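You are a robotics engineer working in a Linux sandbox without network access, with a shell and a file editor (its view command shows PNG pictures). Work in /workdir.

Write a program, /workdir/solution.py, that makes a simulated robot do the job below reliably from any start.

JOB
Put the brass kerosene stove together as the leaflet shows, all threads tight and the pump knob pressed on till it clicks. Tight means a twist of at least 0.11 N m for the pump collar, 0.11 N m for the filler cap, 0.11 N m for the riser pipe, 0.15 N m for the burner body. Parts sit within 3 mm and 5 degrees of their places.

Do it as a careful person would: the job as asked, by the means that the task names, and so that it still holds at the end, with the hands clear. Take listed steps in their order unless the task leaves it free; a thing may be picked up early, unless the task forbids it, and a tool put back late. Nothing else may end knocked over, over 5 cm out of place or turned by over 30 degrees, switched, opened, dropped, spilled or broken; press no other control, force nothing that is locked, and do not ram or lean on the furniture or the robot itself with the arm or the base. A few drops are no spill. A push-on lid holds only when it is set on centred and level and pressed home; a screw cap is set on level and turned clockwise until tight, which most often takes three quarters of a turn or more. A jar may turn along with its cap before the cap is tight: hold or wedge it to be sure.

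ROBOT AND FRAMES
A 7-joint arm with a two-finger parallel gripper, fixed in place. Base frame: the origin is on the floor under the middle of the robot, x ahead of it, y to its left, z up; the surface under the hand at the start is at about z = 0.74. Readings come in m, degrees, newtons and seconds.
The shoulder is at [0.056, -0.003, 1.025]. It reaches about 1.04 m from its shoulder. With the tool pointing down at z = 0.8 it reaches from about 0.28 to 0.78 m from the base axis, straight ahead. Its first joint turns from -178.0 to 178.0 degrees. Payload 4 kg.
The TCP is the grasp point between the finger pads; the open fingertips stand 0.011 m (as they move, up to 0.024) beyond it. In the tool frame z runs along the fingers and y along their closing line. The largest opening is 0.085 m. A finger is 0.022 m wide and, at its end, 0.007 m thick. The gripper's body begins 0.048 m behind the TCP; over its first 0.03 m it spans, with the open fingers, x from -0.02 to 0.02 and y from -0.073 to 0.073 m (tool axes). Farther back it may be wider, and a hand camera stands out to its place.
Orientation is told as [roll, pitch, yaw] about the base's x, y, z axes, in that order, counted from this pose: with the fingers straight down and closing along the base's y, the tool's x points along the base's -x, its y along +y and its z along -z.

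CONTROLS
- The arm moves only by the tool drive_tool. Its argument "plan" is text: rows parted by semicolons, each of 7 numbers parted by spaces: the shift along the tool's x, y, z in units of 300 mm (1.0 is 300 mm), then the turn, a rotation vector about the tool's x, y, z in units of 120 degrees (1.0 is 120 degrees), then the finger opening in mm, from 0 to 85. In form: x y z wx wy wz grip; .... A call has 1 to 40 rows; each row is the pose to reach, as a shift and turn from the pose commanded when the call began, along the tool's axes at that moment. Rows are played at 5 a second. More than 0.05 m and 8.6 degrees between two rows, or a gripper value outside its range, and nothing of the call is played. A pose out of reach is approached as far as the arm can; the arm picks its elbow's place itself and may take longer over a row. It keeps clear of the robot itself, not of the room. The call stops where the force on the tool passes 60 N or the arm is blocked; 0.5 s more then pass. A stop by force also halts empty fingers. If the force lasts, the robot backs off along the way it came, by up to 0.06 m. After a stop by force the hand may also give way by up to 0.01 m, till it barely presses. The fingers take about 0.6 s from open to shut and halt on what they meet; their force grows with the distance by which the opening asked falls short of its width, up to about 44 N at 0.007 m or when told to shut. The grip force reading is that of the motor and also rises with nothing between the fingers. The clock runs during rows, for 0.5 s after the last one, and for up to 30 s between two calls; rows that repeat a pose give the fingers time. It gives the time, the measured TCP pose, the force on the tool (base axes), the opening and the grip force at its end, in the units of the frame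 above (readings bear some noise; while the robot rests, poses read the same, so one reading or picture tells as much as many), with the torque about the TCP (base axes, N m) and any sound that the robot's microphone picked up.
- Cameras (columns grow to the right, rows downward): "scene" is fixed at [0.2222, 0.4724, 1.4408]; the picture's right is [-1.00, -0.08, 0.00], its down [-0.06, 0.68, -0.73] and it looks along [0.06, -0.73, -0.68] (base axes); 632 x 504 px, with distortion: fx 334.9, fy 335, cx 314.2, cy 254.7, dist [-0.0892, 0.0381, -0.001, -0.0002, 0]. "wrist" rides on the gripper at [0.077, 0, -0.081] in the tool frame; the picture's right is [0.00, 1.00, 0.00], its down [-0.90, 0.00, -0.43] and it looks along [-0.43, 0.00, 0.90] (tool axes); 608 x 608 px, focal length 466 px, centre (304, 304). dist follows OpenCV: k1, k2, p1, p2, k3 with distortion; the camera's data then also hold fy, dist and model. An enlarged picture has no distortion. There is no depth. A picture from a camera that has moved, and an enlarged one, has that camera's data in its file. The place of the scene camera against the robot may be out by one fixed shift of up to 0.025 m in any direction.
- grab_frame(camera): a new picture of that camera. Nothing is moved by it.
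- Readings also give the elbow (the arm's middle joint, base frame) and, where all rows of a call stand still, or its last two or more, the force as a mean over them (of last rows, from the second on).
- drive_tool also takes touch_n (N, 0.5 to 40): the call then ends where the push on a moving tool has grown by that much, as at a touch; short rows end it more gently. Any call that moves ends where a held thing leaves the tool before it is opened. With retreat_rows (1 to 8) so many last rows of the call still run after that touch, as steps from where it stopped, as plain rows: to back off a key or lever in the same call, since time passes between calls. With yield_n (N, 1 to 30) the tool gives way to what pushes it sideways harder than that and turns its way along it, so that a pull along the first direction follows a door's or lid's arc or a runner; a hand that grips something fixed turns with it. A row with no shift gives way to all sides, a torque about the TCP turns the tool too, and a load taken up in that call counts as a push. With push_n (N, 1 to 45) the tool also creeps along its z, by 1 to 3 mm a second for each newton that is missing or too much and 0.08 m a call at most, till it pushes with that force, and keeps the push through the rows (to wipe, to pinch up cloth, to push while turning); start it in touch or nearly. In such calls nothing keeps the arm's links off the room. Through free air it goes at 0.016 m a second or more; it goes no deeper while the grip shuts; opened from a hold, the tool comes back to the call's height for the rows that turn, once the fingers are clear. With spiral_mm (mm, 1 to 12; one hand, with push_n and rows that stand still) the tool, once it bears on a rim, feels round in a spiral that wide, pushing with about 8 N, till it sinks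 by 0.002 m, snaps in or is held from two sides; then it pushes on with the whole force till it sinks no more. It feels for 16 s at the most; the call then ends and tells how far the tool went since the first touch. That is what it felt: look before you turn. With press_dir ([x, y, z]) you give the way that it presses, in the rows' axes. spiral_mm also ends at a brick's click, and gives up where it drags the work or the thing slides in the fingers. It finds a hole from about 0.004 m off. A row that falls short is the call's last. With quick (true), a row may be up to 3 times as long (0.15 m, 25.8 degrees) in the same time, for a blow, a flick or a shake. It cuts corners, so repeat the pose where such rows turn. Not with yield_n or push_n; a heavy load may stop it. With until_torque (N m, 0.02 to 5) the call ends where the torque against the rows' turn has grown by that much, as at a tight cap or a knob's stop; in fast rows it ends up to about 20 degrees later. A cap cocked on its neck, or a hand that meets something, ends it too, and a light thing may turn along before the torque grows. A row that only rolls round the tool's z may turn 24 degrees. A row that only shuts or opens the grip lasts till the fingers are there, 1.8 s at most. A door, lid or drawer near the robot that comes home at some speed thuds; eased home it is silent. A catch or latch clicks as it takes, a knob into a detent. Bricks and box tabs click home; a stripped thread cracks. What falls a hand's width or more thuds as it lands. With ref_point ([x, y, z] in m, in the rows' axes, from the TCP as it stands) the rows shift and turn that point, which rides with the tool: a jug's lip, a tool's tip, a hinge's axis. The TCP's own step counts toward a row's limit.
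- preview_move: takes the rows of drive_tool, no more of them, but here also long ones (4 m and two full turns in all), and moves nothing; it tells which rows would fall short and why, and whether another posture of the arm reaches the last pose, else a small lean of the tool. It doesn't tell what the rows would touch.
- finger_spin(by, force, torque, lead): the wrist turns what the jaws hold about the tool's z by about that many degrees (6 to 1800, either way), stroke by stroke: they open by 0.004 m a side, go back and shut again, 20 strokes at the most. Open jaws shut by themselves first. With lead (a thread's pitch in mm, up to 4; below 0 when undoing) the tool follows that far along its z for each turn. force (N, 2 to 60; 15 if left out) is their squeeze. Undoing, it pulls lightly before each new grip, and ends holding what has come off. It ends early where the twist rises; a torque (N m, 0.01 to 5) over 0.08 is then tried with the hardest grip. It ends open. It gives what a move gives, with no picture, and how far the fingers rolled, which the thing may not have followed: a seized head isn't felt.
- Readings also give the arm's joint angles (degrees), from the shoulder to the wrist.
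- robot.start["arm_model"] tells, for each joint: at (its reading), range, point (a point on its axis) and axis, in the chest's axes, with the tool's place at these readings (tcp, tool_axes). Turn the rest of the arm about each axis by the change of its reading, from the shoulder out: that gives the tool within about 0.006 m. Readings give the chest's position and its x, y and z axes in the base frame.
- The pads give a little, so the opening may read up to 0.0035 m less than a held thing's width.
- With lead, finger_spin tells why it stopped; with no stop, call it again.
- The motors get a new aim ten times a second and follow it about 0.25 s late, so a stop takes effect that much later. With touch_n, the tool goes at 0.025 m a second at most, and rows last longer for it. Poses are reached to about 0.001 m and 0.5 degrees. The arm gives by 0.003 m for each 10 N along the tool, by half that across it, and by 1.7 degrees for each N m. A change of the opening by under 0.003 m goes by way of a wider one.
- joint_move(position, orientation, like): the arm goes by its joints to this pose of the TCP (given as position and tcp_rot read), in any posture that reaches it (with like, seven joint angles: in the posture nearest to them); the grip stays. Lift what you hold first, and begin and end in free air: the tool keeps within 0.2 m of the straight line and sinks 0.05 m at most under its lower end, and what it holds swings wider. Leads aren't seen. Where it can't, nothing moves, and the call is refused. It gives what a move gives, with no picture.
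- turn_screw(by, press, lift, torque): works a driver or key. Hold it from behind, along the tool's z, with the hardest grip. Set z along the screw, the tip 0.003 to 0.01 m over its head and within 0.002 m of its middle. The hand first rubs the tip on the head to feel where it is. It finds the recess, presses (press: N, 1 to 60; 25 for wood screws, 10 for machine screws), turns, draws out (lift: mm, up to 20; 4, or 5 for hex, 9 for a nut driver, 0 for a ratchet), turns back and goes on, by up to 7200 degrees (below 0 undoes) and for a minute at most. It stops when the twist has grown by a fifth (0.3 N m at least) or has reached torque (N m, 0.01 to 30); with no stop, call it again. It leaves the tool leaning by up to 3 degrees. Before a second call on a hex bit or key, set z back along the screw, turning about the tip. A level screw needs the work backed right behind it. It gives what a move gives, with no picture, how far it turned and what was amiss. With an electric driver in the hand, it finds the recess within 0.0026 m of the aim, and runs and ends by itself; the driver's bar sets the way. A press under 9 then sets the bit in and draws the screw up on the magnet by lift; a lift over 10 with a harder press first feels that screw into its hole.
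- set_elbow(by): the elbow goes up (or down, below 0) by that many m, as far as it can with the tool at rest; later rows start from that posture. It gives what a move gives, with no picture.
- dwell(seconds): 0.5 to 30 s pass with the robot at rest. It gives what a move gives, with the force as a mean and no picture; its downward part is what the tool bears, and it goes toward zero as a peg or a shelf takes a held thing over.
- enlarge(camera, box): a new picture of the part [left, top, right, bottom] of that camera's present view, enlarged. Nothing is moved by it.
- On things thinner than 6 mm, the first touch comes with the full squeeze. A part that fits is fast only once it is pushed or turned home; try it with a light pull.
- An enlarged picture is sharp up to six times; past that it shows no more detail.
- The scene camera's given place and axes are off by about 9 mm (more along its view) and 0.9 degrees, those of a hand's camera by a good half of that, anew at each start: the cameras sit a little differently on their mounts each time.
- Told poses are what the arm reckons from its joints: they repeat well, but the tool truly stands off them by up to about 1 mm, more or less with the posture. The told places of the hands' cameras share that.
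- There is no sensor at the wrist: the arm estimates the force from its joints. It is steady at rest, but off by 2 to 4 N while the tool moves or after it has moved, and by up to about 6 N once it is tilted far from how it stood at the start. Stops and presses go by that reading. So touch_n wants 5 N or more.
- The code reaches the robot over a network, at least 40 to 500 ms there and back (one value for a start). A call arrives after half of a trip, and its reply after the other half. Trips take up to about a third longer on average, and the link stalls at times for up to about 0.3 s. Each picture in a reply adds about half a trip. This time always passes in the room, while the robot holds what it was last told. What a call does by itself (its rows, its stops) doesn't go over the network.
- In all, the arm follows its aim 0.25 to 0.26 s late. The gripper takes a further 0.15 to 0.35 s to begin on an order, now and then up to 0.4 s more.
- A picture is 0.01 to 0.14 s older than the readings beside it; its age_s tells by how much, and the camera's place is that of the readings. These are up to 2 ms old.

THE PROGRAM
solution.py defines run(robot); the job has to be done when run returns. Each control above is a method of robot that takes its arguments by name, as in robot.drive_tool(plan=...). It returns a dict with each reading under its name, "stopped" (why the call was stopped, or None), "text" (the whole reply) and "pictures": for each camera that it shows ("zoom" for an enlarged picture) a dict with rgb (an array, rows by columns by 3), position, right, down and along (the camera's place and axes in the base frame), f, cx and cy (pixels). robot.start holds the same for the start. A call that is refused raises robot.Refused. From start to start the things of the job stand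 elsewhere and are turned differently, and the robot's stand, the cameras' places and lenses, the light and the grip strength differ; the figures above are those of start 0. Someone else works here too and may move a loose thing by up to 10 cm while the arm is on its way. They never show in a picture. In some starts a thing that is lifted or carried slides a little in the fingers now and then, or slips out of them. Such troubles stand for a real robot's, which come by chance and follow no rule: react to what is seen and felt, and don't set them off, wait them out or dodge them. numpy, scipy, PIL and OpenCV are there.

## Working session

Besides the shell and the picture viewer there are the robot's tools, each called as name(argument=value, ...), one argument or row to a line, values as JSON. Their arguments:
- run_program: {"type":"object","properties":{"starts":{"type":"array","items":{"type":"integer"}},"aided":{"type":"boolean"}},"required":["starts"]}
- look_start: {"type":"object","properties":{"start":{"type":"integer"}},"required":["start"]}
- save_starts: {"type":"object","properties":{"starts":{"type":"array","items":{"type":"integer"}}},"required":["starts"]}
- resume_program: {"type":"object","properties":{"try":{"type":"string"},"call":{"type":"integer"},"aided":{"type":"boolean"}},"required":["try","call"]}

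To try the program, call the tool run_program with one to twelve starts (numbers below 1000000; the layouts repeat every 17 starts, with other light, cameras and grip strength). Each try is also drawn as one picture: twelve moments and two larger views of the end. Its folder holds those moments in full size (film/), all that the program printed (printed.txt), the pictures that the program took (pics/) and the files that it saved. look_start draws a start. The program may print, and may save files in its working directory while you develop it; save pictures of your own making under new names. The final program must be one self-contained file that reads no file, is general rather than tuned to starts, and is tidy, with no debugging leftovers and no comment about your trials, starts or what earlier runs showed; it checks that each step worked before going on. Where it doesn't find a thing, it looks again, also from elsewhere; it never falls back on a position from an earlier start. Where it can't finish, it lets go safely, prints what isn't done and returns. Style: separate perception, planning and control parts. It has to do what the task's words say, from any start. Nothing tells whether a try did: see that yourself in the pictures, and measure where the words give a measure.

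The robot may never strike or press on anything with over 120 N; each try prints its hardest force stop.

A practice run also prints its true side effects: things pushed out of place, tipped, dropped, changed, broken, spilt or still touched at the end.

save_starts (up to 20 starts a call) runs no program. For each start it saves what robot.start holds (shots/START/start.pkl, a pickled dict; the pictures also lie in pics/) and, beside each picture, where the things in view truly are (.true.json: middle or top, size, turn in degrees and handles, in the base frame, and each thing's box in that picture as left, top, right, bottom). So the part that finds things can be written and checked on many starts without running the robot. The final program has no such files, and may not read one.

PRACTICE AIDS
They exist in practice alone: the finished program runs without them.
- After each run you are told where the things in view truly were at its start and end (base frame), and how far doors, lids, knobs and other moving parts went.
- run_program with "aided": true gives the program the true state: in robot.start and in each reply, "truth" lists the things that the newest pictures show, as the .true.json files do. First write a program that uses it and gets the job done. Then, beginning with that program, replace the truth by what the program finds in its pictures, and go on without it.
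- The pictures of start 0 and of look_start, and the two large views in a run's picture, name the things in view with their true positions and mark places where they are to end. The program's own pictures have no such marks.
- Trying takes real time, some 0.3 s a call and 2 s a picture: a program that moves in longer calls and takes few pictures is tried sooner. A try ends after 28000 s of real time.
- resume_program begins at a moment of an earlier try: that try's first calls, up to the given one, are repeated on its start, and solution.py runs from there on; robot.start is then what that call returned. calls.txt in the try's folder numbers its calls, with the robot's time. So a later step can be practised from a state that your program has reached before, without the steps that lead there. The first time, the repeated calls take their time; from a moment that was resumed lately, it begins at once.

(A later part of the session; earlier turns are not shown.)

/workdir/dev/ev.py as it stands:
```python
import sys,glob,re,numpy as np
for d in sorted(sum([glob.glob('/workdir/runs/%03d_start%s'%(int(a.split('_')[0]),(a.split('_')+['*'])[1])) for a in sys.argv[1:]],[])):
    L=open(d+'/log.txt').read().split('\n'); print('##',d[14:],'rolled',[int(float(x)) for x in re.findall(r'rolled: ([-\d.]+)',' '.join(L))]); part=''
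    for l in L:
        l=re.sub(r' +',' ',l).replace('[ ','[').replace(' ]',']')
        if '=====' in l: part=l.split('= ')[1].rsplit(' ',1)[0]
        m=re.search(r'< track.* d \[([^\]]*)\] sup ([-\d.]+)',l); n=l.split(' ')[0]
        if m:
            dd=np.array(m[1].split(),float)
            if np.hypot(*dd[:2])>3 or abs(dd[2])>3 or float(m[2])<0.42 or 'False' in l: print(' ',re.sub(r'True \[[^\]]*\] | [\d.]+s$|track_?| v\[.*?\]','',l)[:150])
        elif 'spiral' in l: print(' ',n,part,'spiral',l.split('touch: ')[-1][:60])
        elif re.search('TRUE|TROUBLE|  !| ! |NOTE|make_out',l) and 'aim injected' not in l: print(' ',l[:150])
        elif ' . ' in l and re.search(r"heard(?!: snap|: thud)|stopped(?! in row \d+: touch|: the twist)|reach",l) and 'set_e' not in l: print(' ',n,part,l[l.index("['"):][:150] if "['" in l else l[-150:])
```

run_program(
  starts=[68,75,76,80],
  aided=true,
)

```text
start 68: the program ran to its end; ended at 1322 s after 474 calls; force stops 0; side effects: none; picture: runs/032_start68/film.png
truly, at the start (base frame, m): stove tank middle [0.318, -0.063, 0.803], turned 176.0 degrees; pump rod middle [0.429, 0.131, 0.79], turned -89.0 degrees; spirit cup middle [0.375, -0.29, 0.747], turned 86.0 degrees; burner thimble middle [0.28, -0.415, 0.748], turned -143.0 degrees; flame cap middle [0.527, 0.177, 0.752], turned 168.0 degrees; wind shield middle [0.285, 0.165, 0.765], turned -163.0 degrees; stove leg middle [0.428, 0.176, 0.835], turned -89.0 degrees; stove leg middle [0.427, 0.221, 0.835], turned -89.0 degrees; stove leg middle [0.426, 0.266, 0.835], turned -89.0 degrees; pan ring middle [0.611, -0.411, 0.75], turned 50.0 degrees; filler cap middle [0.306, -0.208, 0.75], turned 53.0 degrees; riser pipe middle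 [0.429, 0.086, 0.809], turned -89.0 degrees; pump collar middle [0.393, -0.212, 0.748], turned 27.0 degrees; burner body middle [0.547, -0.168, 0.761], turned -3.0 degrees; pump knob middle [0.421, -0.457, 0.753], turned 16.0 degrees; leaflet middle [0.729, -0.013, 0.873], turned -92.0 degrees
truly, at the end (base frame, m): stove tank middle [0.318, -0.063, 0.803], turned 176.0 degrees; spirit cup middle [0.328, -0.162, 0.767], turned -177.0 degrees; burner thimble middle [0.28, -0.415, 0.748], turned -143.0 degrees; flame cap middle [0.527, 0.177, 0.752], turned 168.0 degrees; wind shield middle [0.285, 0.165, 0.765], turned -163.0 degrees; stove leg middle [0.399, -0.291, 0.745], turned -108.0 degrees; stove leg middle [0.233, -0.116, 0.851], turned -154.0 degrees; stove leg middle [0.54, -0.107, 0.745], turned 168.0 degrees; pan ring middle [0.611, -0.411, 0.75], turned 50.0 degrees; filler cap middle [0.369, -0.048, 0.826], turned 101.0 degrees; riser pipe middle [0.317, -0.074, 0.844], turned -132.0 degrees; pump collar middle [0.269, -0.042, 0.863], turned 44.0 degrees; burner body middle [0.547, -0.168, 0.761], turned -3.0 degrees; pump knob middle [0.268, -0.042, 0.9], turned 53.0 degrees
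Trouble with the riser pipe: injected.
Trouble with the spirit cup: injected.
Trouble with the spirit cup: the spirit cup isn't to be seen.
Trouble with the stove leg: injected.
Trouble with the stove leg: it slipped from the fingers.
Trouble with the stove leg: it slipped from the fingers.
Trouble with the stove leg: the hand didn't get there: out of reach.
Trouble with the stove leg: the hand didn't get there: out of reach.
Trouble with the stove leg: the hand didn't get there: out of reach.
Trouble with the stove leg: the hand didn't get there: out of reach.
Trouble with the stove leg: the hand didn't get there: out of reach.
Trouble with the stove leg: injected.
Trouble with the stove leg: the hand didn't get there: out of reach.
Trouble with the stove leg: the hand didn't get there: out of reach.
Trouble with the stove leg: the hand didn't get there: out of reach.
Trouble with the stove leg: the hand didn't get there: out of reach.
Trouble with the stove leg: the hand didn't get there: out of reach.
Trouble with the stove leg: the hand didn't get there: out of reach.
Trouble with the stove leg: the hand didn't get there: out of reach.
Not put on: spirit cup, burner body, burner thimble, flame cap, wind shield, stove leg, stove leg, pan ring.

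start 75: the program ran to its end; ended at 2492 s after 854 calls; force stops 0; side effects: stove burner on the floor; stove shield was dropped, not set down; stove leg was dropped, not set down; stove ring was dropped, not set down; stove riser was dropped, not set down; picture: runs/032_start75/film.png
truly, at the start (base frame, m): stove tank middle [0.469, -0.203, 0.803], turned -87.0 degrees; pump rod middle [0.565, 0.0, 0.79], turned -82.0 degrees; spirit cup middle [0.352, -0.384, 0.747], turned 119.0 degrees; burner thimble middle [0.418, -0.635, 0.748], turned -51.0 degrees; flame cap middle [0.402, 0.028, 0.752], turned -86.0 degrees; wind shield middle [0.305, -0.155, 0.765], turned -105.0 degrees; stove leg middle [0.559, 0.044, 0.835], turned -82.0 degrees; stove leg middle [0.552, 0.089, 0.835], turned -82.0 degrees; stove leg middle [0.546, 0.134, 0.835], turned -82.0 degrees; pan ring middle [0.575, -0.518, 0.75], turned -89.0 degrees; filler cap middle [0.326, -0.477, 0.75], turned 133.0 degrees; riser pipe middle [0.571, -0.045, 0.809], turned -82.0 degrees; pump collar middle [0.605, -0.261, 0.748], turned 151.0 degrees; burner body middle [0.488, -0.383, 0.761], turned -160.0 degrees; pump knob middle [0.249, -0.363, 0.753], turned 36.0 degrees; peg block middle [0.559, 0.044, 0.764], turned 98.0 degrees
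truly, at the end (base frame, m): stove tank middle [0.469, -0.203, 0.803], turned -87.0 degrees; pump rod middle [0.453, -0.255, 0.853], turned -76.0 degrees; spirit cup middle [0.479, -0.203, 0.867], turned -175.0 degrees; burner thimble middle [0.418, -0.635, 0.748], turned -51.0 degrees; flame cap middle [0.394, 0.026, 0.752], turned -81.0 degrees; wind shield middle [0.479, -0.203, 0.895], turned -82.0 degrees; stove leg middle [0.386, -0.207, 0.851], turned -127.0 degrees; stove leg middle [0.532, -0.281, 0.851], turned 99.0 degrees; stove leg middle [0.522, -0.119, 0.851], turned -32.0 degrees; pan ring middle [0.486, -0.211, 0.937], turned 33.0 degrees; filler cap middle [0.448, -0.154, 0.826], turned -57.0 degrees; riser pipe middle [0.48, -0.203, 0.844], turned 152.0 degrees; pump collar middle [0.454, -0.254, 0.863], turned 56.0 degrees; pump knob middle [0.453, -0.255, 0.9], turned 10.0 degrees; leaflet middle [0.768, -0.099, 0.873], turned -96.0 degrees; peg block middle [0.558, 0.044, 0.764], turned 98.0 degrees
Trouble with the filler cap: injected.
Trouble with the riser pipe: injected.
Trouble with the pump collar: injected.
Trouble with the spirit cup: injected.
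Trouble with the burner body: injected.
Trouble with the burner body: the burner body isn't to be seen.
Trouble with the wind shield: injected.
Trouble with the wind shield: the tank isn't to be seen.
Trouble with the stove leg: injected.
Trouble with the stove leg: injected.
Trouble with the stove leg: the stove leg isn't seen on its seat.
Trouble with the pan ring: injected.
Not put on: burner body, burner thimble, flame cap.

start 76: the program ran to its end; ended at 1620 s after 507 calls; force stops 0; side effects: stove leg was dropped, not set down; stove ring was dropped, not set down; stove shield was dropped, not set down; stove leg was dropped, not set down; picture: runs/032_start76/film.png
truly, at the start (base frame, m): stove tank middle [0.344, -0.245, 0.803], turned -145.0 degrees; pump rod middle [0.396, -0.025, 0.79], turned -76.0 degrees; spirit cup middle [0.389, -0.611, 0.747], turned 52.0 degrees; burner thimble middle [0.329, -0.531, 0.748], turned -7.0 degrees; flame cap middle [0.597, -0.069, 0.752], turned -118.0 degrees; wind shield middle [0.506, -0.061, 0.765], turned -7.0 degrees; stove leg middle [0.385, 0.019, 0.835], turned -76.0 degrees; stove leg middle [0.374, 0.063, 0.835], turned -76.0 degrees; stove leg middle [0.363, 0.106, 0.835], turned -76.0 degrees; pan ring middle [0.684, -0.555, 0.75], turned 146.0 degrees; filler cap middle [0.581, -0.382, 0.75], turned 109.0 degrees; riser pipe middle [0.407, -0.068, 0.809], turned -76.0 degrees; pump collar middle [0.378, -0.464, 0.748], turned 137.0 degrees; burner body middle [0.562, -0.303, 0.761], turned -173.0 degrees; pump knob middle [0.449, -0.489, 0.753], turned 156.0 degrees
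truly, at the end (base frame, m): stove tank middle [0.343, -0.244, 0.803], turned -145.0 degrees; pump rod middle [0.291, -0.258, 0.853], turned -85.0 degrees; spirit cup middle [0.35, -0.253, 0.867], turned 67.0 degrees; flame cap middle [0.35, -0.254, 0.908], turned -153.0 degrees; wind shield middle [0.35, -0.253, 0.895], turned -124.0 degrees; stove leg middle [0.296, -0.176, 0.851], turned -170.0 degrees; stove leg middle [0.31, -0.338, 0.851], turned -91.0 degrees; stove leg middle [0.443, -0.245, 0.851], turned -135.0 degrees; pan ring middle [0.345, -0.245, 0.937], turned -145.0 degrees; filler cap middle [0.374, -0.201, 0.826], turned 115.0 degrees; riser pipe middle [0.35, -0.253, 0.844], turned -103.0 degrees; pump collar middle [0.292, -0.258, 0.863], turned 152.0 degrees; burner body middle [0.35, -0.253, 0.885], turned 145.0 degrees; pump knob middle [0.291, -0.258, 0.9], turned -179.0 degrees; peg block middle [0.385, 0.019, 0.764], turned 104.0 degrees
Trouble with the riser pipe: injected.
Trouble with the wind shield: injected.
Trouble with the stove leg: injected.
Trouble with the stove leg: injected.
Trouble with the pan ring: injected.
The stove is put together.

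start 80: the program ran to its end; ended at 2616 s after 898 calls; force stops 0; side effects: none; picture: runs/032_start80/film.png
truly, at the start (base frame, m): stove tank middle [0.483, -0.287, 0.803], turned 0.0 degrees; spirit cup middle [0.315, -0.258, 0.747], turned 90.0 degrees; burner thimble middle [0.327, -0.48, 0.748], turned -106.0 degrees; pan ring middle [0.612, -0.599, 0.75], turned -117.0 degrees; filler cap middle [0.381, -0.422, 0.75], turned 115.0 degrees; pump collar middle [0.547, -0.433, 0.748], turned 125.0 degrees; burner body middle [0.402, -0.682, 0.761], turned 9.0 degrees; pump knob middle [0.42, -0.506, 0.753], turned -46.0 degrees
truly, at the end (base frame, m): stove tank middle [0.484, -0.287, 0.803], turned 0.0 degrees; spirit cup middle [0.484, -0.275, 0.867], turned 78.0 degrees; flame cap middle [0.484, -0.275, 0.908], turned -99.0 degrees; wind shield middle [0.485, -0.275, 0.895], turned 112.0 degrees; stove leg middle [0.484, -0.37, 0.851], turned -160.0 degrees; stove leg middle [0.565, -0.229, 0.851], turned -54.0 degrees; stove leg middle [0.403, -0.229, 0.851], turned -85.0 degrees; pan ring middle [0.476, -0.271, 0.937], turned -120.0 degrees; pump collar middle [0.534, -0.305, 0.863], turned 144.0 degrees; burner body middle [0.484, -0.276, 0.885], turned 16.0 degrees; pump knob middle [0.535, -0.305, 0.9], turned -19.0 degrees; leaflet middle [0.765, -0.217, 0.873], turned -98.0 degrees; peg block middle [0.536, -0.041, 0.764], turned 56.0 degrees
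Trouble with the filler cap: injected.
Trouble with the pump collar: injected.
Trouble with the spirit cup: injected.
Trouble with the flame cap: injected.
Trouble with the flame cap: the tank isn't where it seemed to be.
Trouble with the wind shield: injected.
Trouble with the pump knob: injected.
Trouble with the stove leg: injected.
Trouble with the stove leg: it slipped from the fingers.
Trouble with the stove leg: injected.
Trouble with the stove leg: the tank isn't to be seen.
Trouble with the stove leg: the tank isn't to be seen.
The stove is put together.
```

```bash
cd /workdir; python3 dev/ev.py 32_68 | cut -c1-230 | sed -n '5,34p'; for r in 32_75 32_80; do python3 dev/ev.py $r | grep -i "tank\|seat" | cut -c1-150; done
```

```text
  167 NOTE injected drop spirit cup
  184 < make_out spirit cup 0.04 [297. -133. 748.] err [-30.5 29.3 -19.5] tilt 0.0/90 [180, 182, 184]
  222 < make_out spirit cup 0.18 [372. -109. 831.] err [43.6 52.8 63.8] tilt 89.6/90 [218, 220, 222]
  228 < make_out spirit cup 0.00 [381. -74. 747.] err [52.5 88.4 -19.5] tilt 0.0/90 [224, 226, 228]
  235 < make_out spirit cup 0.08 [344. -138. 823.] err [15.7 24.4 56.1] tilt 107.4/90 [231, 233, 235]
  235 TROUBLE in search the spirit cup isn't to be seen
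  235 NOTE GAVE UP spirit cup
  236 NOTE [([0.328, -0.162, 0.767], 90)]
  266 NOTE injected drop stove leg
  286 < make_out stove leg 0.52 [307. 44. 745.] err [-2.2 1. -0.2] tilt 90.0/90 [282, 284, 286]
  294 stove leg ['stopped in row 3: the held thing left the tool']
  294 TROUBLE in grasp it slipped from the fingers
  304 < make_out stove leg 0.52 [305. 45. 745.] err [-1.7 0.1 -0.2] tilt 90.0/90 [300, 302, 304]
  311 stove leg ['stopped in row 4: the held thing left the tool']
  311 TROUBLE in grasp it slipped from the fingers
  322 < make_out stove leg 0.03 [299. 55. 744.] err [7.9 -3.8 -1.3] tilt 88.7/90 [317, 319, 322]
  343 < make_out stove leg 0.59 [290. 60. 745.] err [-1.4 1. -0.2] tilt 90.0/90 [335, 339, 343]
  355 stove leg ['out of reach, approached as far as the arm can: row 26 (row 26: joint 1 at its end (1 is at the shoulder); short by 0.018 m and 3.0 degrees)']
  355 TROUBLE in set_down the hand didn't get there: out of reach
  357 stove leg ['out of reach, approached as far as the arm can: row 1 (row 1: joint 1 at its end (1 is at the shoulder); short by 0.001 m and 4.0 degrees)']
  358 stove leg ['out of reach, approached as far as the arm can: row 1 (row 1: joint 1 at its end (1 is at the shoulder); short by 0.0 m and 3.0 degrees)']
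  358 TROUBLE in set_down the hand didn't get there: out of reach
  360 stove leg ['out of reach, approached as far as the arm can: row 1 (row 1: joint 1 at its end (1 is at the shoulder); short by 0.001 m and 6.0 degrees)']
  361 stove leg ['out of reach, approached as far as the arm can: row 1 (row 1: joint 1 at its end (1 is at the shoulder); short by 0.001 m and 6.0 degrees)']
  361 TROUBLE in set_down the hand didn't get there: out of reach
  363 stove leg ['out of reach, approached as far as the arm can: row 1 (row 1: joint 1 at its end (1 is at the shoulder); short by 0.001 m and 6.0 degrees)']
  364 stove leg ['out of reach, approached as far as the arm can: row 1 (row 1: joint 1 at its end (1 is at the shoulder); short by 0.001 m and 5.0 degrees)']
  365 stove leg ['out of reach, approached as far as the arm can: row 2 (row 2: joint 1 at its end (1 is at the shoulder); short by 0.007 m and 1.0 degrees)']
  367 stove leg ['out of reach, approached as far as the arm can: row 9 (row 9: joint 1 at its end (1 is at the shoulder); short by 0.003 m and 1.0 degrees)']
  368 stove leg ['out of reach, approached as far as the arm can: row 1 (row 1: joint 1 at its end (1 is at the shoulder); short by 0.021 m and 3.0 degrees)']
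  268 < seated pump rod False [453.7 -253.9 809.] d [0. 0. 0.] sup 0.28 err [-0.6 -0.2 -0.] tilt 1.7/2
  510 <  tank False [479.2 -203.1 740.] d [0. 0. 0.] sup 0.00 err [-0.3 -0.7 1.5] tilt 0.0/0
  533 TROUBLE in search the tank isn't to be seen
  668 < seated stove leg d [-0.1 -0.4 1.4] sup 0.39 err [-1.2 -1.3 -0.] tilt 0.2/0
  731 < seated stove leg False [521.7 -118.5 759.8] d [0. 0. 0.] sup -0.02 err [20.7 -97.5 103.8] tilt 0.0/90
  737 < seated stove leg False [521.7 -118.5 759.8] d [0. 0. 0.] sup 0.02 err [20.7 -97.5 103.8] tilt 0.0/90
  737 TROUBLE in inspect the stove leg isn't seen on its seat
  343 <  tank False [484.3 -277. 740.] d [0. 0. 0.] sup 0.49 err [0.3 -0.6 1.5] tilt 0.0/0
  369 <  tank False [484.1 -276.7 740.] d [0. 0. 0.] sup 0.32 err [9.3 15.5 1.5] tilt 0.0/0
  396 <  tank False [484.2 -276.8 740.] d [0. 0. 0.] sup 0.54 err [0.2 -0.3 1.5] tilt 0.0/0
  396 TROUBLE in aim the tank isn't where it seemed to be
  717 < seated stove leg False [566.5 -229.7 762.3] d [0. 0. 0.] sup 0.41 err [1.2 -0.5 0.3] tilt 0.2/0
  764 <  tank False [484.8 -276.5 740.] d [0. 0. 0.] sup 0.42 err [0.7 -0. 1.5] tilt 0.0/0
  788 TROUBLE in search the tank isn't to be seen
  817 <  tank False [484.8 -276.5 740.] d [0. 0. 0.] sup 0.35 err [0.7 -0. 1.5] tilt 0.0/0
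  839 TROUBLE in search the tank isn't to be seen
```

```bash
cd /workdir && wc -l src/*.py && cat src/50_control.py
```

```text
  112 src/00_head.py
  106 src/10_shapes.py
  182 src/20_models.py
  235 src/30_percept.py
  186 src/35_search.py
   63 src/36_locate.py
  151 src/37_scene.py
  262 src/40_plan.py
  122 src/50_control.py
  344 src/60_job.py
 1763 total
# ---------------------------------------------------------------------------- control

class Trouble(Exception):
    """A step didn't go as planned."""


def paced(poses, step):
    """Poses along the path that lie at most `step` mm and 8 degrees apart."""
    ways = [inverse(a) @ b for a, b in itertools.pairwise(poses)]
    marks = np.cumsum([0] + [max(length(origin(way)) / step, length(turn_of(way)) / 8, 1e-6) for way in ways])
    places = np.interp(np.linspace(0, marks[-1], math.ceil(marks[-1]) + 1)[1:-1], marks, range(len(poses)))
    return [blend(poses[int(at)], poses[int(at) + 1], at % 1) for at in places] + [poses[-1]]


class Arm:
    """The robot's controls and readings, in mm and in the base frame."""
    LEVEL = np.diag([-1.0, 1.0, -1.0])

    def __init__(self, robot):
        self.robot, self.opening, self.clicked = robot, 85, False
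        self.mount, self.tint = np.eye(4), np.zeros(3, np.float32)
        self.note(robot.start)
        self.first_view = View(robot.start["pictures"]["wrist"], self.mount, self.tint, self.pose, self.width)

    def note(self, reply):
        self.pose = frame(1000 * np.array(reply["position"]))
        self.pose[:3, :3] = Rotation.from_euler("xyz", reply["tcp_rot"], degrees=True).as_matrix() @ self.LEVEL
        self.joints, self.width = np.array(reply["joint angles"], float), 1000 * reply["grip_width"]

    def call(self, control, **arguments):
        try:
            reply = getattr(self.robot, control)(**arguments)
        except self.robot.Refused as refusal:
            raise Trouble(f"the robot refused {control}: {refusal}") from refusal
        if "position" in reply:
            self.note(reply)
        self.clicked |= bool(re.search("^heard.*(snap|click)", reply["text"], re.MULTILINE))
        return reply

    def look(self, at=None):
        """A picture of the wrist camera, enlarged round the points `at` if they are given."""
        if at is None:
            picture = self.call("grab_frame", camera="wrist")["pictures"]["wrist"]
        else:
            pixels = self.first_view.project(apply(self.first_view.tool @ inverse(self.pose), at))
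            side = len(self.first_view.rgb)
            half = int(np.clip(np.ptp(pixels, axis=0).max() / 2 + 30, 70, side / 2))
            middle = ((pixels.min(0) + pixels.max(0)) / 2).clip(half, side - half).astype(int)
            box = np.concatenate([middle - half, middle + half]).tolist()
            picture = self.call("enlarge", camera="wrist", box=box)["pictures"]["zoom"]
        return View(picture, self.mount, self.tint, self.pose, self.width)

    def drive(self, poses, **options):
        """Plays the poses as rows, until they end or a call is stopped; returns the last reply."""
        while True:
            ways = itertools.takewhile(lambda way: length(turn_of(way)) < 165, inverse(self.pose) @ poses[:40])
            rows = [(*origin(way) / 300, *turn_of(way) / 120, self.opening) for way in ways]
            reply = self.call("drive_tool", plan=";".join(" ".join(f"{x:.6f}" for x in row) for row in rows), **options)
            poses = poses[len(rows):]
            if "left the tool" in (reply["stopped"] or ""):
                raise Trouble("it slipped from the fingers")
            if reply["stopped"] or not poses:
                return reply
            poses[:1] = paced([self.pose, poses[0]], 25)

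    def follow(self, *poses, step=40):
        goal = poses[-1]
        reply = self.drive(paced([self.pose, *poses], step) + [goal])
        if not reply["stopped"] and 3 < length(origin(self.pose) - origin(goal)) < 20:
            reply = self.drive(paced([self.pose, goal], step) + [goal])
        if reply["stopped"] or length(origin(self.pose) - origin(goal)) > 6:
            raise Trouble(f"the hand didn't get there: {reply['stopped'] or 'out of reach'}")

    def rise(self, by):
        self.drive(paced([self.pose, shifted(self.pose, by * Z)], 15))

    def settle(self, pose, point=(0, 0, 0)):
        """Takes out what that point of the tool's frame stands aside from its place at the pose."""
        for allowed in np.arange(0.5, 1.05, 0.1):
            miss = (apply(pose, point) - apply(self.pose, point)) * (1, 1, 0)
            if length(miss) > allowed:
                self.follow(shifted(self.pose, 0.5 * miss))

    def feel(self, *poses, step=1.5, force=7):
        """Goes slowly along the poses until something is touched; tells whether it was."""
        return bool(self.drive(paced([self.pose, *poses], step), touch_n=force)["stopped"])

    def spiral(self):
        """Feels round for the hole while pressing lightly down."""
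        self.drive([self.pose] * 5, push_n=10, spiral_mm=3, press_dir=(-self.pose[2, :3]).tolist())

    def spin(self, by, torque):
        """Screws until the twist rises or the turn is made: how far the fingers rolled, and whether it rose."""
        rolled = 0
        for _ in range(4):
            reply = self.call("finger_spin", by=math.copysign(min(abs(by) - rolled, 1800), by), force=20,
                              torque=torque, lead=math.copysign(PITCH, by))
            rolled += abs(reply.get("fingers rolled", 0))
            if reply["stopped"] or rolled > abs(by) - 10:
                break
        return rolled, "torque asked" in (reply["stopped"] or "")

    def grip(self, opening):
        self.opening = min(opening, 85)
        self.drive([self.pose])

    def swing(self, pose):
        """Goes by the joints, high in free air, to the pose with the elbow up."""
        start, end = self.joints, posture(pose)
        for joints in np.linspace(start, end, math.ceil(np.abs(end - start)[:6].max() / 45) + 1)[1:]:
            tool = tool_at(joints)
            angles = Rotation.from_matrix(tool[:3, :3] @ self.LEVEL).as_euler("xyz", degrees=True)
            reply = self.call("joint_move", position=(origin(tool) / 1000).tolist(), orientation=angles.tolist(),
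                              like=joints.tolist())
            if reply["stopped"]:
                raise Trouble(f"the arm was stopped: {reply['stopped']}")

    def raise_elbow(self):
        if abs(self.joints[2]) > 35:
            self.call("set_elbow", by=0.2)
```

```bash
cd /workdir && cat src/60_job.py | head -420
```

```text
# ---------------------------------------------------------------------------- the job

class Job:
    def __init__(self, robot):
        self.arm, self.scene = Arm(robot), Scene()
        self.held, self.in_hand = None, np.eye(4)    # the part between the fingers, and its pose in the tool's frame
        self.last_rest = None                        # where the part at hand was last known to be at rest
        self.survey_turns = itertools.cycle((0, -12, 8))

    # Getting about and looking.

    def travel(self, goal):
        arm, part = self.arm, self.held
        arm.raise_elbow()
        way = route(arm.pose, goal, arm.joints[6], max(arm.width, arm.opening), part, inverse(self.in_hand),
                    self.scene.obstacles(part))
        if part:
            arm.follow(*way[:-1], step=25)
            if arm.feel(goal, step=8, force=15):
                raise Trouble(f"the {part.name} met something on its way down")
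        else:
            arm.follow(*way)
        arm.raise_elbow()

    def survey(self):
        """Pictures of the whole table from high above, from other places than the time before."""
        arm, poses, views = self.arm, survey_poses(next(self.survey_turns)), []
        arm.opening = 85
        if self.scene.known():
            self.travel(min(poses, key=lambda pose: length(origin(pose) - origin(arm.pose))))
        else:
            arm.rise(SURVEY_HEIGHT - arm.pose[2, 3])
        for pose in poses:
            with contextlib.suppress(Trouble):
                arm.swing(pose)
                views.append(arm.look())
        return views

    def look_round(self, target, distance, rolls, at=None):
        views = []
        for pose in viewpoints(target, distance, rolls, self.scene.obstacles(self.held)):
            self.travel(pose)
            if not self.held and self.arm.opening < 85:
                self.arm.grip(85)
            views.append(self.arm.look(at))
        return views

    def get_ready(self):
        """Finds the tank, calibrates the camera on it, and finds everything else."""
        arm, scene, tank = self.arm, self.scene, self.scene.tank
        views = []
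        for _ in range(3):
            views += self.survey()
            arm.tint[:] = np.median([view.cast() for view in (arm.first_view, *views)], axis=0)
            if scene.find_tank(views):
                colours = ColourMap(views, tank.middle(), 560)
                if all([scene.find(scene.leaflet, colours), scene.find(scene.block, colours)]):
                    break
        if tank.pose is None:
            raise Trouble("the tank isn't to be seen")
        close = [*self.look_round(tank.middle(), 350, (-120, 0, 120)),
                 *self.look_round(tank.middle(), 240, (120, 0, -120))]
        if scene.calibrate(tank.pose, close) < 3:
            raise Trouble("the tank isn't made out from close by")
        scene.find_rest(ColourMap(views, tank.middle(), 560))

    def colour_maps(self, thing):
        """Ever wider looks for a thing: round its last place, round the tank, and all over the table."""
        tank = self.scene.tank
        places = [(*other.middle()[:2], TABLE) for other in (thing, tank) if other.pose is not None]
        for place, rolls in zip(np.array(places), ((-120, 0, 120), (140, 50, -50, -140))):
            if views := self.look_round(place, 400, rolls):
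                yield ColourMap(views, place, 300)
        if not self.held:
            yield ColourMap(self.survey(), tank.middle(), 600)

    def look_closely(self, part, guess):
        part.pose = guess
        bounds = part.middle() + (part.extent + 10) * np.array([X, Y, Z, -X, -Y, -Z])
        views = self.look_round(part.middle(), 260, (-80, 0, 80), bounds)
        return self.scene.make_out(part, guess, views) if views else (0, guess)

    def search_part(self, part, guesses):
        """Looks closely at one likely place after another, until the part is clearly seen; tells whether it is."""
        scene, best = self.scene, (self.scene.MADE_OUT, part.pose)
        suspects = (pose for colours in self.colour_maps(part) for pose in scene.suspects(part, colours)[:3])
        for guess in itertools.chain(guesses, suspects):
            best = max(best, self.look_closely(part, guess), key=lambda match: match[0])
            if best[0] > scene.FOUND:
                break
        score, part.pose = best
        return score > scene.MADE_OUT

    def search(self, thing, guesses=()):
        """Finds a thing anew. The tank and the peg block may have been moved; a part may also have fallen."""
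        if thing in self.scene.parts:
            found = self.search_part(thing, guesses)
        else:
            found = any(self.scene.find(thing, colours) for colours in self.colour_maps(thing))
        if not found:
            raise Trouble(f"the {thing.name} isn't to be seen")

    # Taking a part.

    def approach(self, part):
        """Brings the open hand over the part and makes sure that it is there; returns what is planned for it."""
        arm, scene = self.arm, self.scene
        thing = scene.block if part in scene.pegged else part
        for again in range(3):
            if again or part.pose is None:
                self.search(thing)
            self.last_rest, plan = part.pose, choose_transfer(part, scene)
            if not plan:
                raise Trouble(f"the hand can't get at the {part.name}")
            arm.opening = plan.opening
            self.travel(shifted(plan.source @ plan.grasp, 50 * Z))
            if scene.track(thing, [arm.look(), arm.look(part.points())]):
                plan.source = part.pose @ inverse(self.last_rest) @ plan.source
                return plan
        raise Trouble(f"the {part.name} isn't where it seemed to be")

    def grasp(self, part, plan):
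        arm, take = self.arm, plan.source @ plan.grasp
        arm.follow(shifted(take, 35 * Z), step=15)
        if arm.feel(take, step=4, force=10):
            raise Trouble(f"the fingers met something on their way to the {part.name}")
        arm.settle(take)
        arm.grip(0)
        if abs(arm.width - span(part, plan.grasp) + 1) > max(3.2, 0.12 * part.width):
            raise Trouble(f"the fingers missed the {part.name}")
        centring = -(inverse(arm.pose) @ take)[1, 3] * Y
        self.held, self.in_hand = part, shifted(inverse(arm.pose) @ plan.source, centring)
        lift = 50 + part.sag * (part in self.scene.pegged)
        self.scene.pegged.discard(part)
        arm.follow(shifted(arm.pose, lift * Z), step=10)

    def fetch(self, part):
        """Takes the part so that it can go on its seat; returns the tool's pose for that."""
        for _ in range(4):
            plan = self.approach(part)
            self.grasp(part, plan)
            if part.is_at(self.scene.seat(part), plan.target):
                return plan.target @ plan.grasp
            self.set_down(plan.target @ plan.grasp)
            self.search(part, [part.pose])
        raise Trouble(f"the {part.name} won't stand up")

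    def set_down(self, tool):
        part = self.held
        self.travel(shifted(tool, 35 * Z))
        self.arm.feel(shifted(tool, -3 * Z))
        self.release()
        self.last_rest = part.pose
        self.arm.rise(45)

    def put_aside(self, part):
        """Sets the held part down on the table, as nearly at rest as the grasp allows."""
        place, grasp = free_place(self.scene, part), inverse(self.in_hand)
        for targets in resting_places(part, place):
            if best := easiest(part, choices_for(part, targets, grasp), self.scene.obstacles(part)):
                return self.set_down(best[1] @ best[2])
        return self.set_down(part.grounded(hand_pose(place, outward(place)) @ self.in_hand) @ grasp)

    def release(self):
        part, self.held = self.held, None
        part.pose = self.arm.pose @ self.in_hand
        self.arm.grip(span(part, inverse(self.in_hand)) + 12)

    # Putting it on the stove.

    def tool_for(self, foot):
        """The tool pose, with about the present heading, that holds the part upright with its foot there."""
        pose = upright(self.arm.pose @ self.in_hand)
        if self.held.period:
            turn = turn_of(inverse(pose) @ self.scene.tank.pose)[2]
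            pose = pose @ frame(turn=math.remainder(turn, self.held.period) * Z)
        return shifted(pose, foot - origin(pose)) @ inverse(self.in_hand)

    def aim(self, part, put):
        """Holds the part beside and above its seat and measures both. `put` is in the tank's frame."""
        arm, scene = self.arm, self.scene
        back = 0 if part.period else max(part.radius, 15)
        for again in range(3):
            if again:
                self.search(scene.tank)
            tool = scene.tank.pose @ put
            self.travel(shifted(tool, polar(-back, heading_of(tool), part.entry + 35)))
            part.pose = arm.pose @ self.in_hand
            mouth = apply(scene.seat(part), circle(14, part.entry, 10)[0])
            wide, close = arm.look(), arm.look(np.concatenate([part.points(), mouth]))
            if not scene.track_held(part, close):
                raise Trouble(f"the {part.name} isn't made out between the fingers")
            self.in_hand = inverse(close.tool) @ part.pose
            if scene.track(scene.tank, [wide, close]):
                if part.on_rod:
                    scene.track_seated(scene.rod, [close])
                return
        raise Trouble("the tank isn't where it seemed to be")

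    def lower(self, part):
        """Feels the part down onto its seat; tells whether it got there."""
        arm, home = self.arm, origin(self.scene.seat(part))
        rod = self.scene.rod
        mouth = apply(rod.pose, rod.height * Z) if part.on_rod else home + part.entry * Z
        halts = [mouth + 4 * Z] + [home + 14 * Z] * (part.entry > 40 and not part.slim)
        arm.follow(at_height(self.tool_for(mouth), arm.pose[2, 3]), step=15)
        for halt, step in zip(halts, (4, 1.5)):
            tool = self.tool_for(halt)
            if arm.feel(at_height(arm.pose, tool[2, 3] + 12), tool, step=step):
                break
            arm.settle(tool, origin(self.in_hand))
        for again in range(3):
            if again:
                arm.spiral()
            if not arm.feel(shifted(arm.pose, -(self.gap(part) + 8) * Z)):
                return False
            if self.gap(part) < (8 if part.slim else 2.8) or part.clicks and arm.clicked:
                return True
        return False

    def gap(self, part):
        """How far the held part still is above where it comes to rest."""
        return (self.arm.pose @ self.in_hand - self.scene.seat(part))[2, 3] - THREAD_DEPTH * bool(part.twist)

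    def insert(self, part, tool):
        arm, put = self.arm, inverse(self.scene.tank.pose) @ tool
        arm.clicked = False
        for _ in range(3):
            self.aim(part, put)
            if self.lower(part):
                return
            rest = arm.pose
            if arm.feel(shifted(rest, (part.entry + 20 - self.gap(part)) * Z), step=3, force=9):
                arm.feel(rest)
                return
        raise Trouble(f"the {part.name} doesn't go onto its seat")

    def press_home(self, part):
        for force in (15, 25, 40):
            self.arm.feel(shifted(self.arm.pose, -15 * Z), force=force)
            if self.arm.clicked:
                return
        raise Trouble(f"the {part.name} didn't click")

    def tighten(self, part):
        """Screws the part down; a thread that binds early or never gets tight is undone again."""
        arm = self.arm
        tool = frame(origin(self.scene.seat(part)) + THREAD_DEPTH * Z) @ hold(part, heading_of(arm.pose), 0, part.grip)
        arm.follow(tool, step=5)
        arm.settle(tool)
        rolled, tight = arm.spin(1800, part.twist)
        if not tight or rolled < 0.6 * 360 * THREAD_DEPTH / PITCH:
            arm.spin(-rolled - 120, 2 * part.twist)
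            raise Trouble(f"the thread of the {part.name} didn't take")

    def inspect(self, part):
        arm, scene = self.arm, self.scene
        if not (scene.track_seated(part, [arm.look(part.points())])
                or scene.track_seated(part, self.look_round(part.middle(), 230, (-60, 60), part.points()))):
            raise Trouble(f"the {part.name} isn't seen on its seat")

    def put_on(self, part):
        """A thread is checked by its turns and its torque, the knob by its click, any other part by a look."""
        self.insert(part, self.fetch(part))
        if part.clicks:
            self.press_home(part)
        self.release()
        if part.twist:
            self.tighten(part)
        self.arm.rise(45)
        if part.fastened:
            part.pose = self.scene.seat(part)
        else:
            self.inspect(part)

    # Getting over troubles.

    def recover(self, part):
        """Gets the hand empty and clear, and finds out where the part is now."""
        arm, scene = self.arm, self.scene
        if self.held and arm.width > 2:
            self.put_aside(part)
        else:
            if self.held:
                self.release()
            arm.grip(max(arm.opening, arm.width + 8))
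            arm.rise(40)
        if part in scene.pegged:
            self.search(scene.block)
            scene.pegged.discard(part)
            self.last_rest = part.pose
        places = [] if self.last_rest is None else [self.last_rest, scene.seat(part)]
        self.search(part, [pose for pose in places if length((part.middle(pose) - part.middle())[:2]) < 25])
        if part.peg and part.is_at(scene.block.pose @ frame(part.peg), part.pose):
            scene.pegged.add(part)

    def review(self):
        """Looks whether the loose parts on top of the stove still sit right, and puts back any that don't."""
        scene = self.scene
        if exposed := scene.exposed():
            views = self.look_round(apply(scene.tank.pose, 150 * Z), 280, (-70, 70))
            for part in exposed:
                if views and not scene.track_seated(part, views):
                    scene.mounted.remove(part)
                    self.install(part, astray=True)

    def install(self, part, astray=False):
        self.last_rest = part.pose
        for _ in range(8):
            try:
                if astray:
                    self.recover(part)
                    self.review()
                if not astray or part.fastened or not part.is_at(self.scene.seat(part), part.pose):
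                    self.put_on(part)
                self.scene.mounted.append(part)
                return
            except Trouble as trouble:
                print(f"Trouble with the {part.name}: {trouble}.")
                astray = True
        raise Trouble(f"the {part.name} couldn't be put on")

    def withdraw(self):
        """Lowers whatever is still held until it rests, lets go, and lifts the hand clear."""
        arm = self.arm
        if self.held:
            arm.feel(at_height(arm.pose, TABLE), step=4)
            self.release()
        arm.rise(max(TABLE + 330 - arm.pose[2, 3], 0))


def run(robot):
    job = Job(robot)
    try:
        job.get_ready()
        for part in job.scene.parts:
            job.install(part)
    except Trouble as trouble:
        print(f"Stopped, since {trouble}.")
    finally:
        with contextlib.suppress(Trouble):
            job.withdraw()
        left = [part.name for part in job.scene.parts if part not in job.scene.mounted]
        print(f"Not put on: {', '.join(left)}." if left else "The stove is put together.")
```

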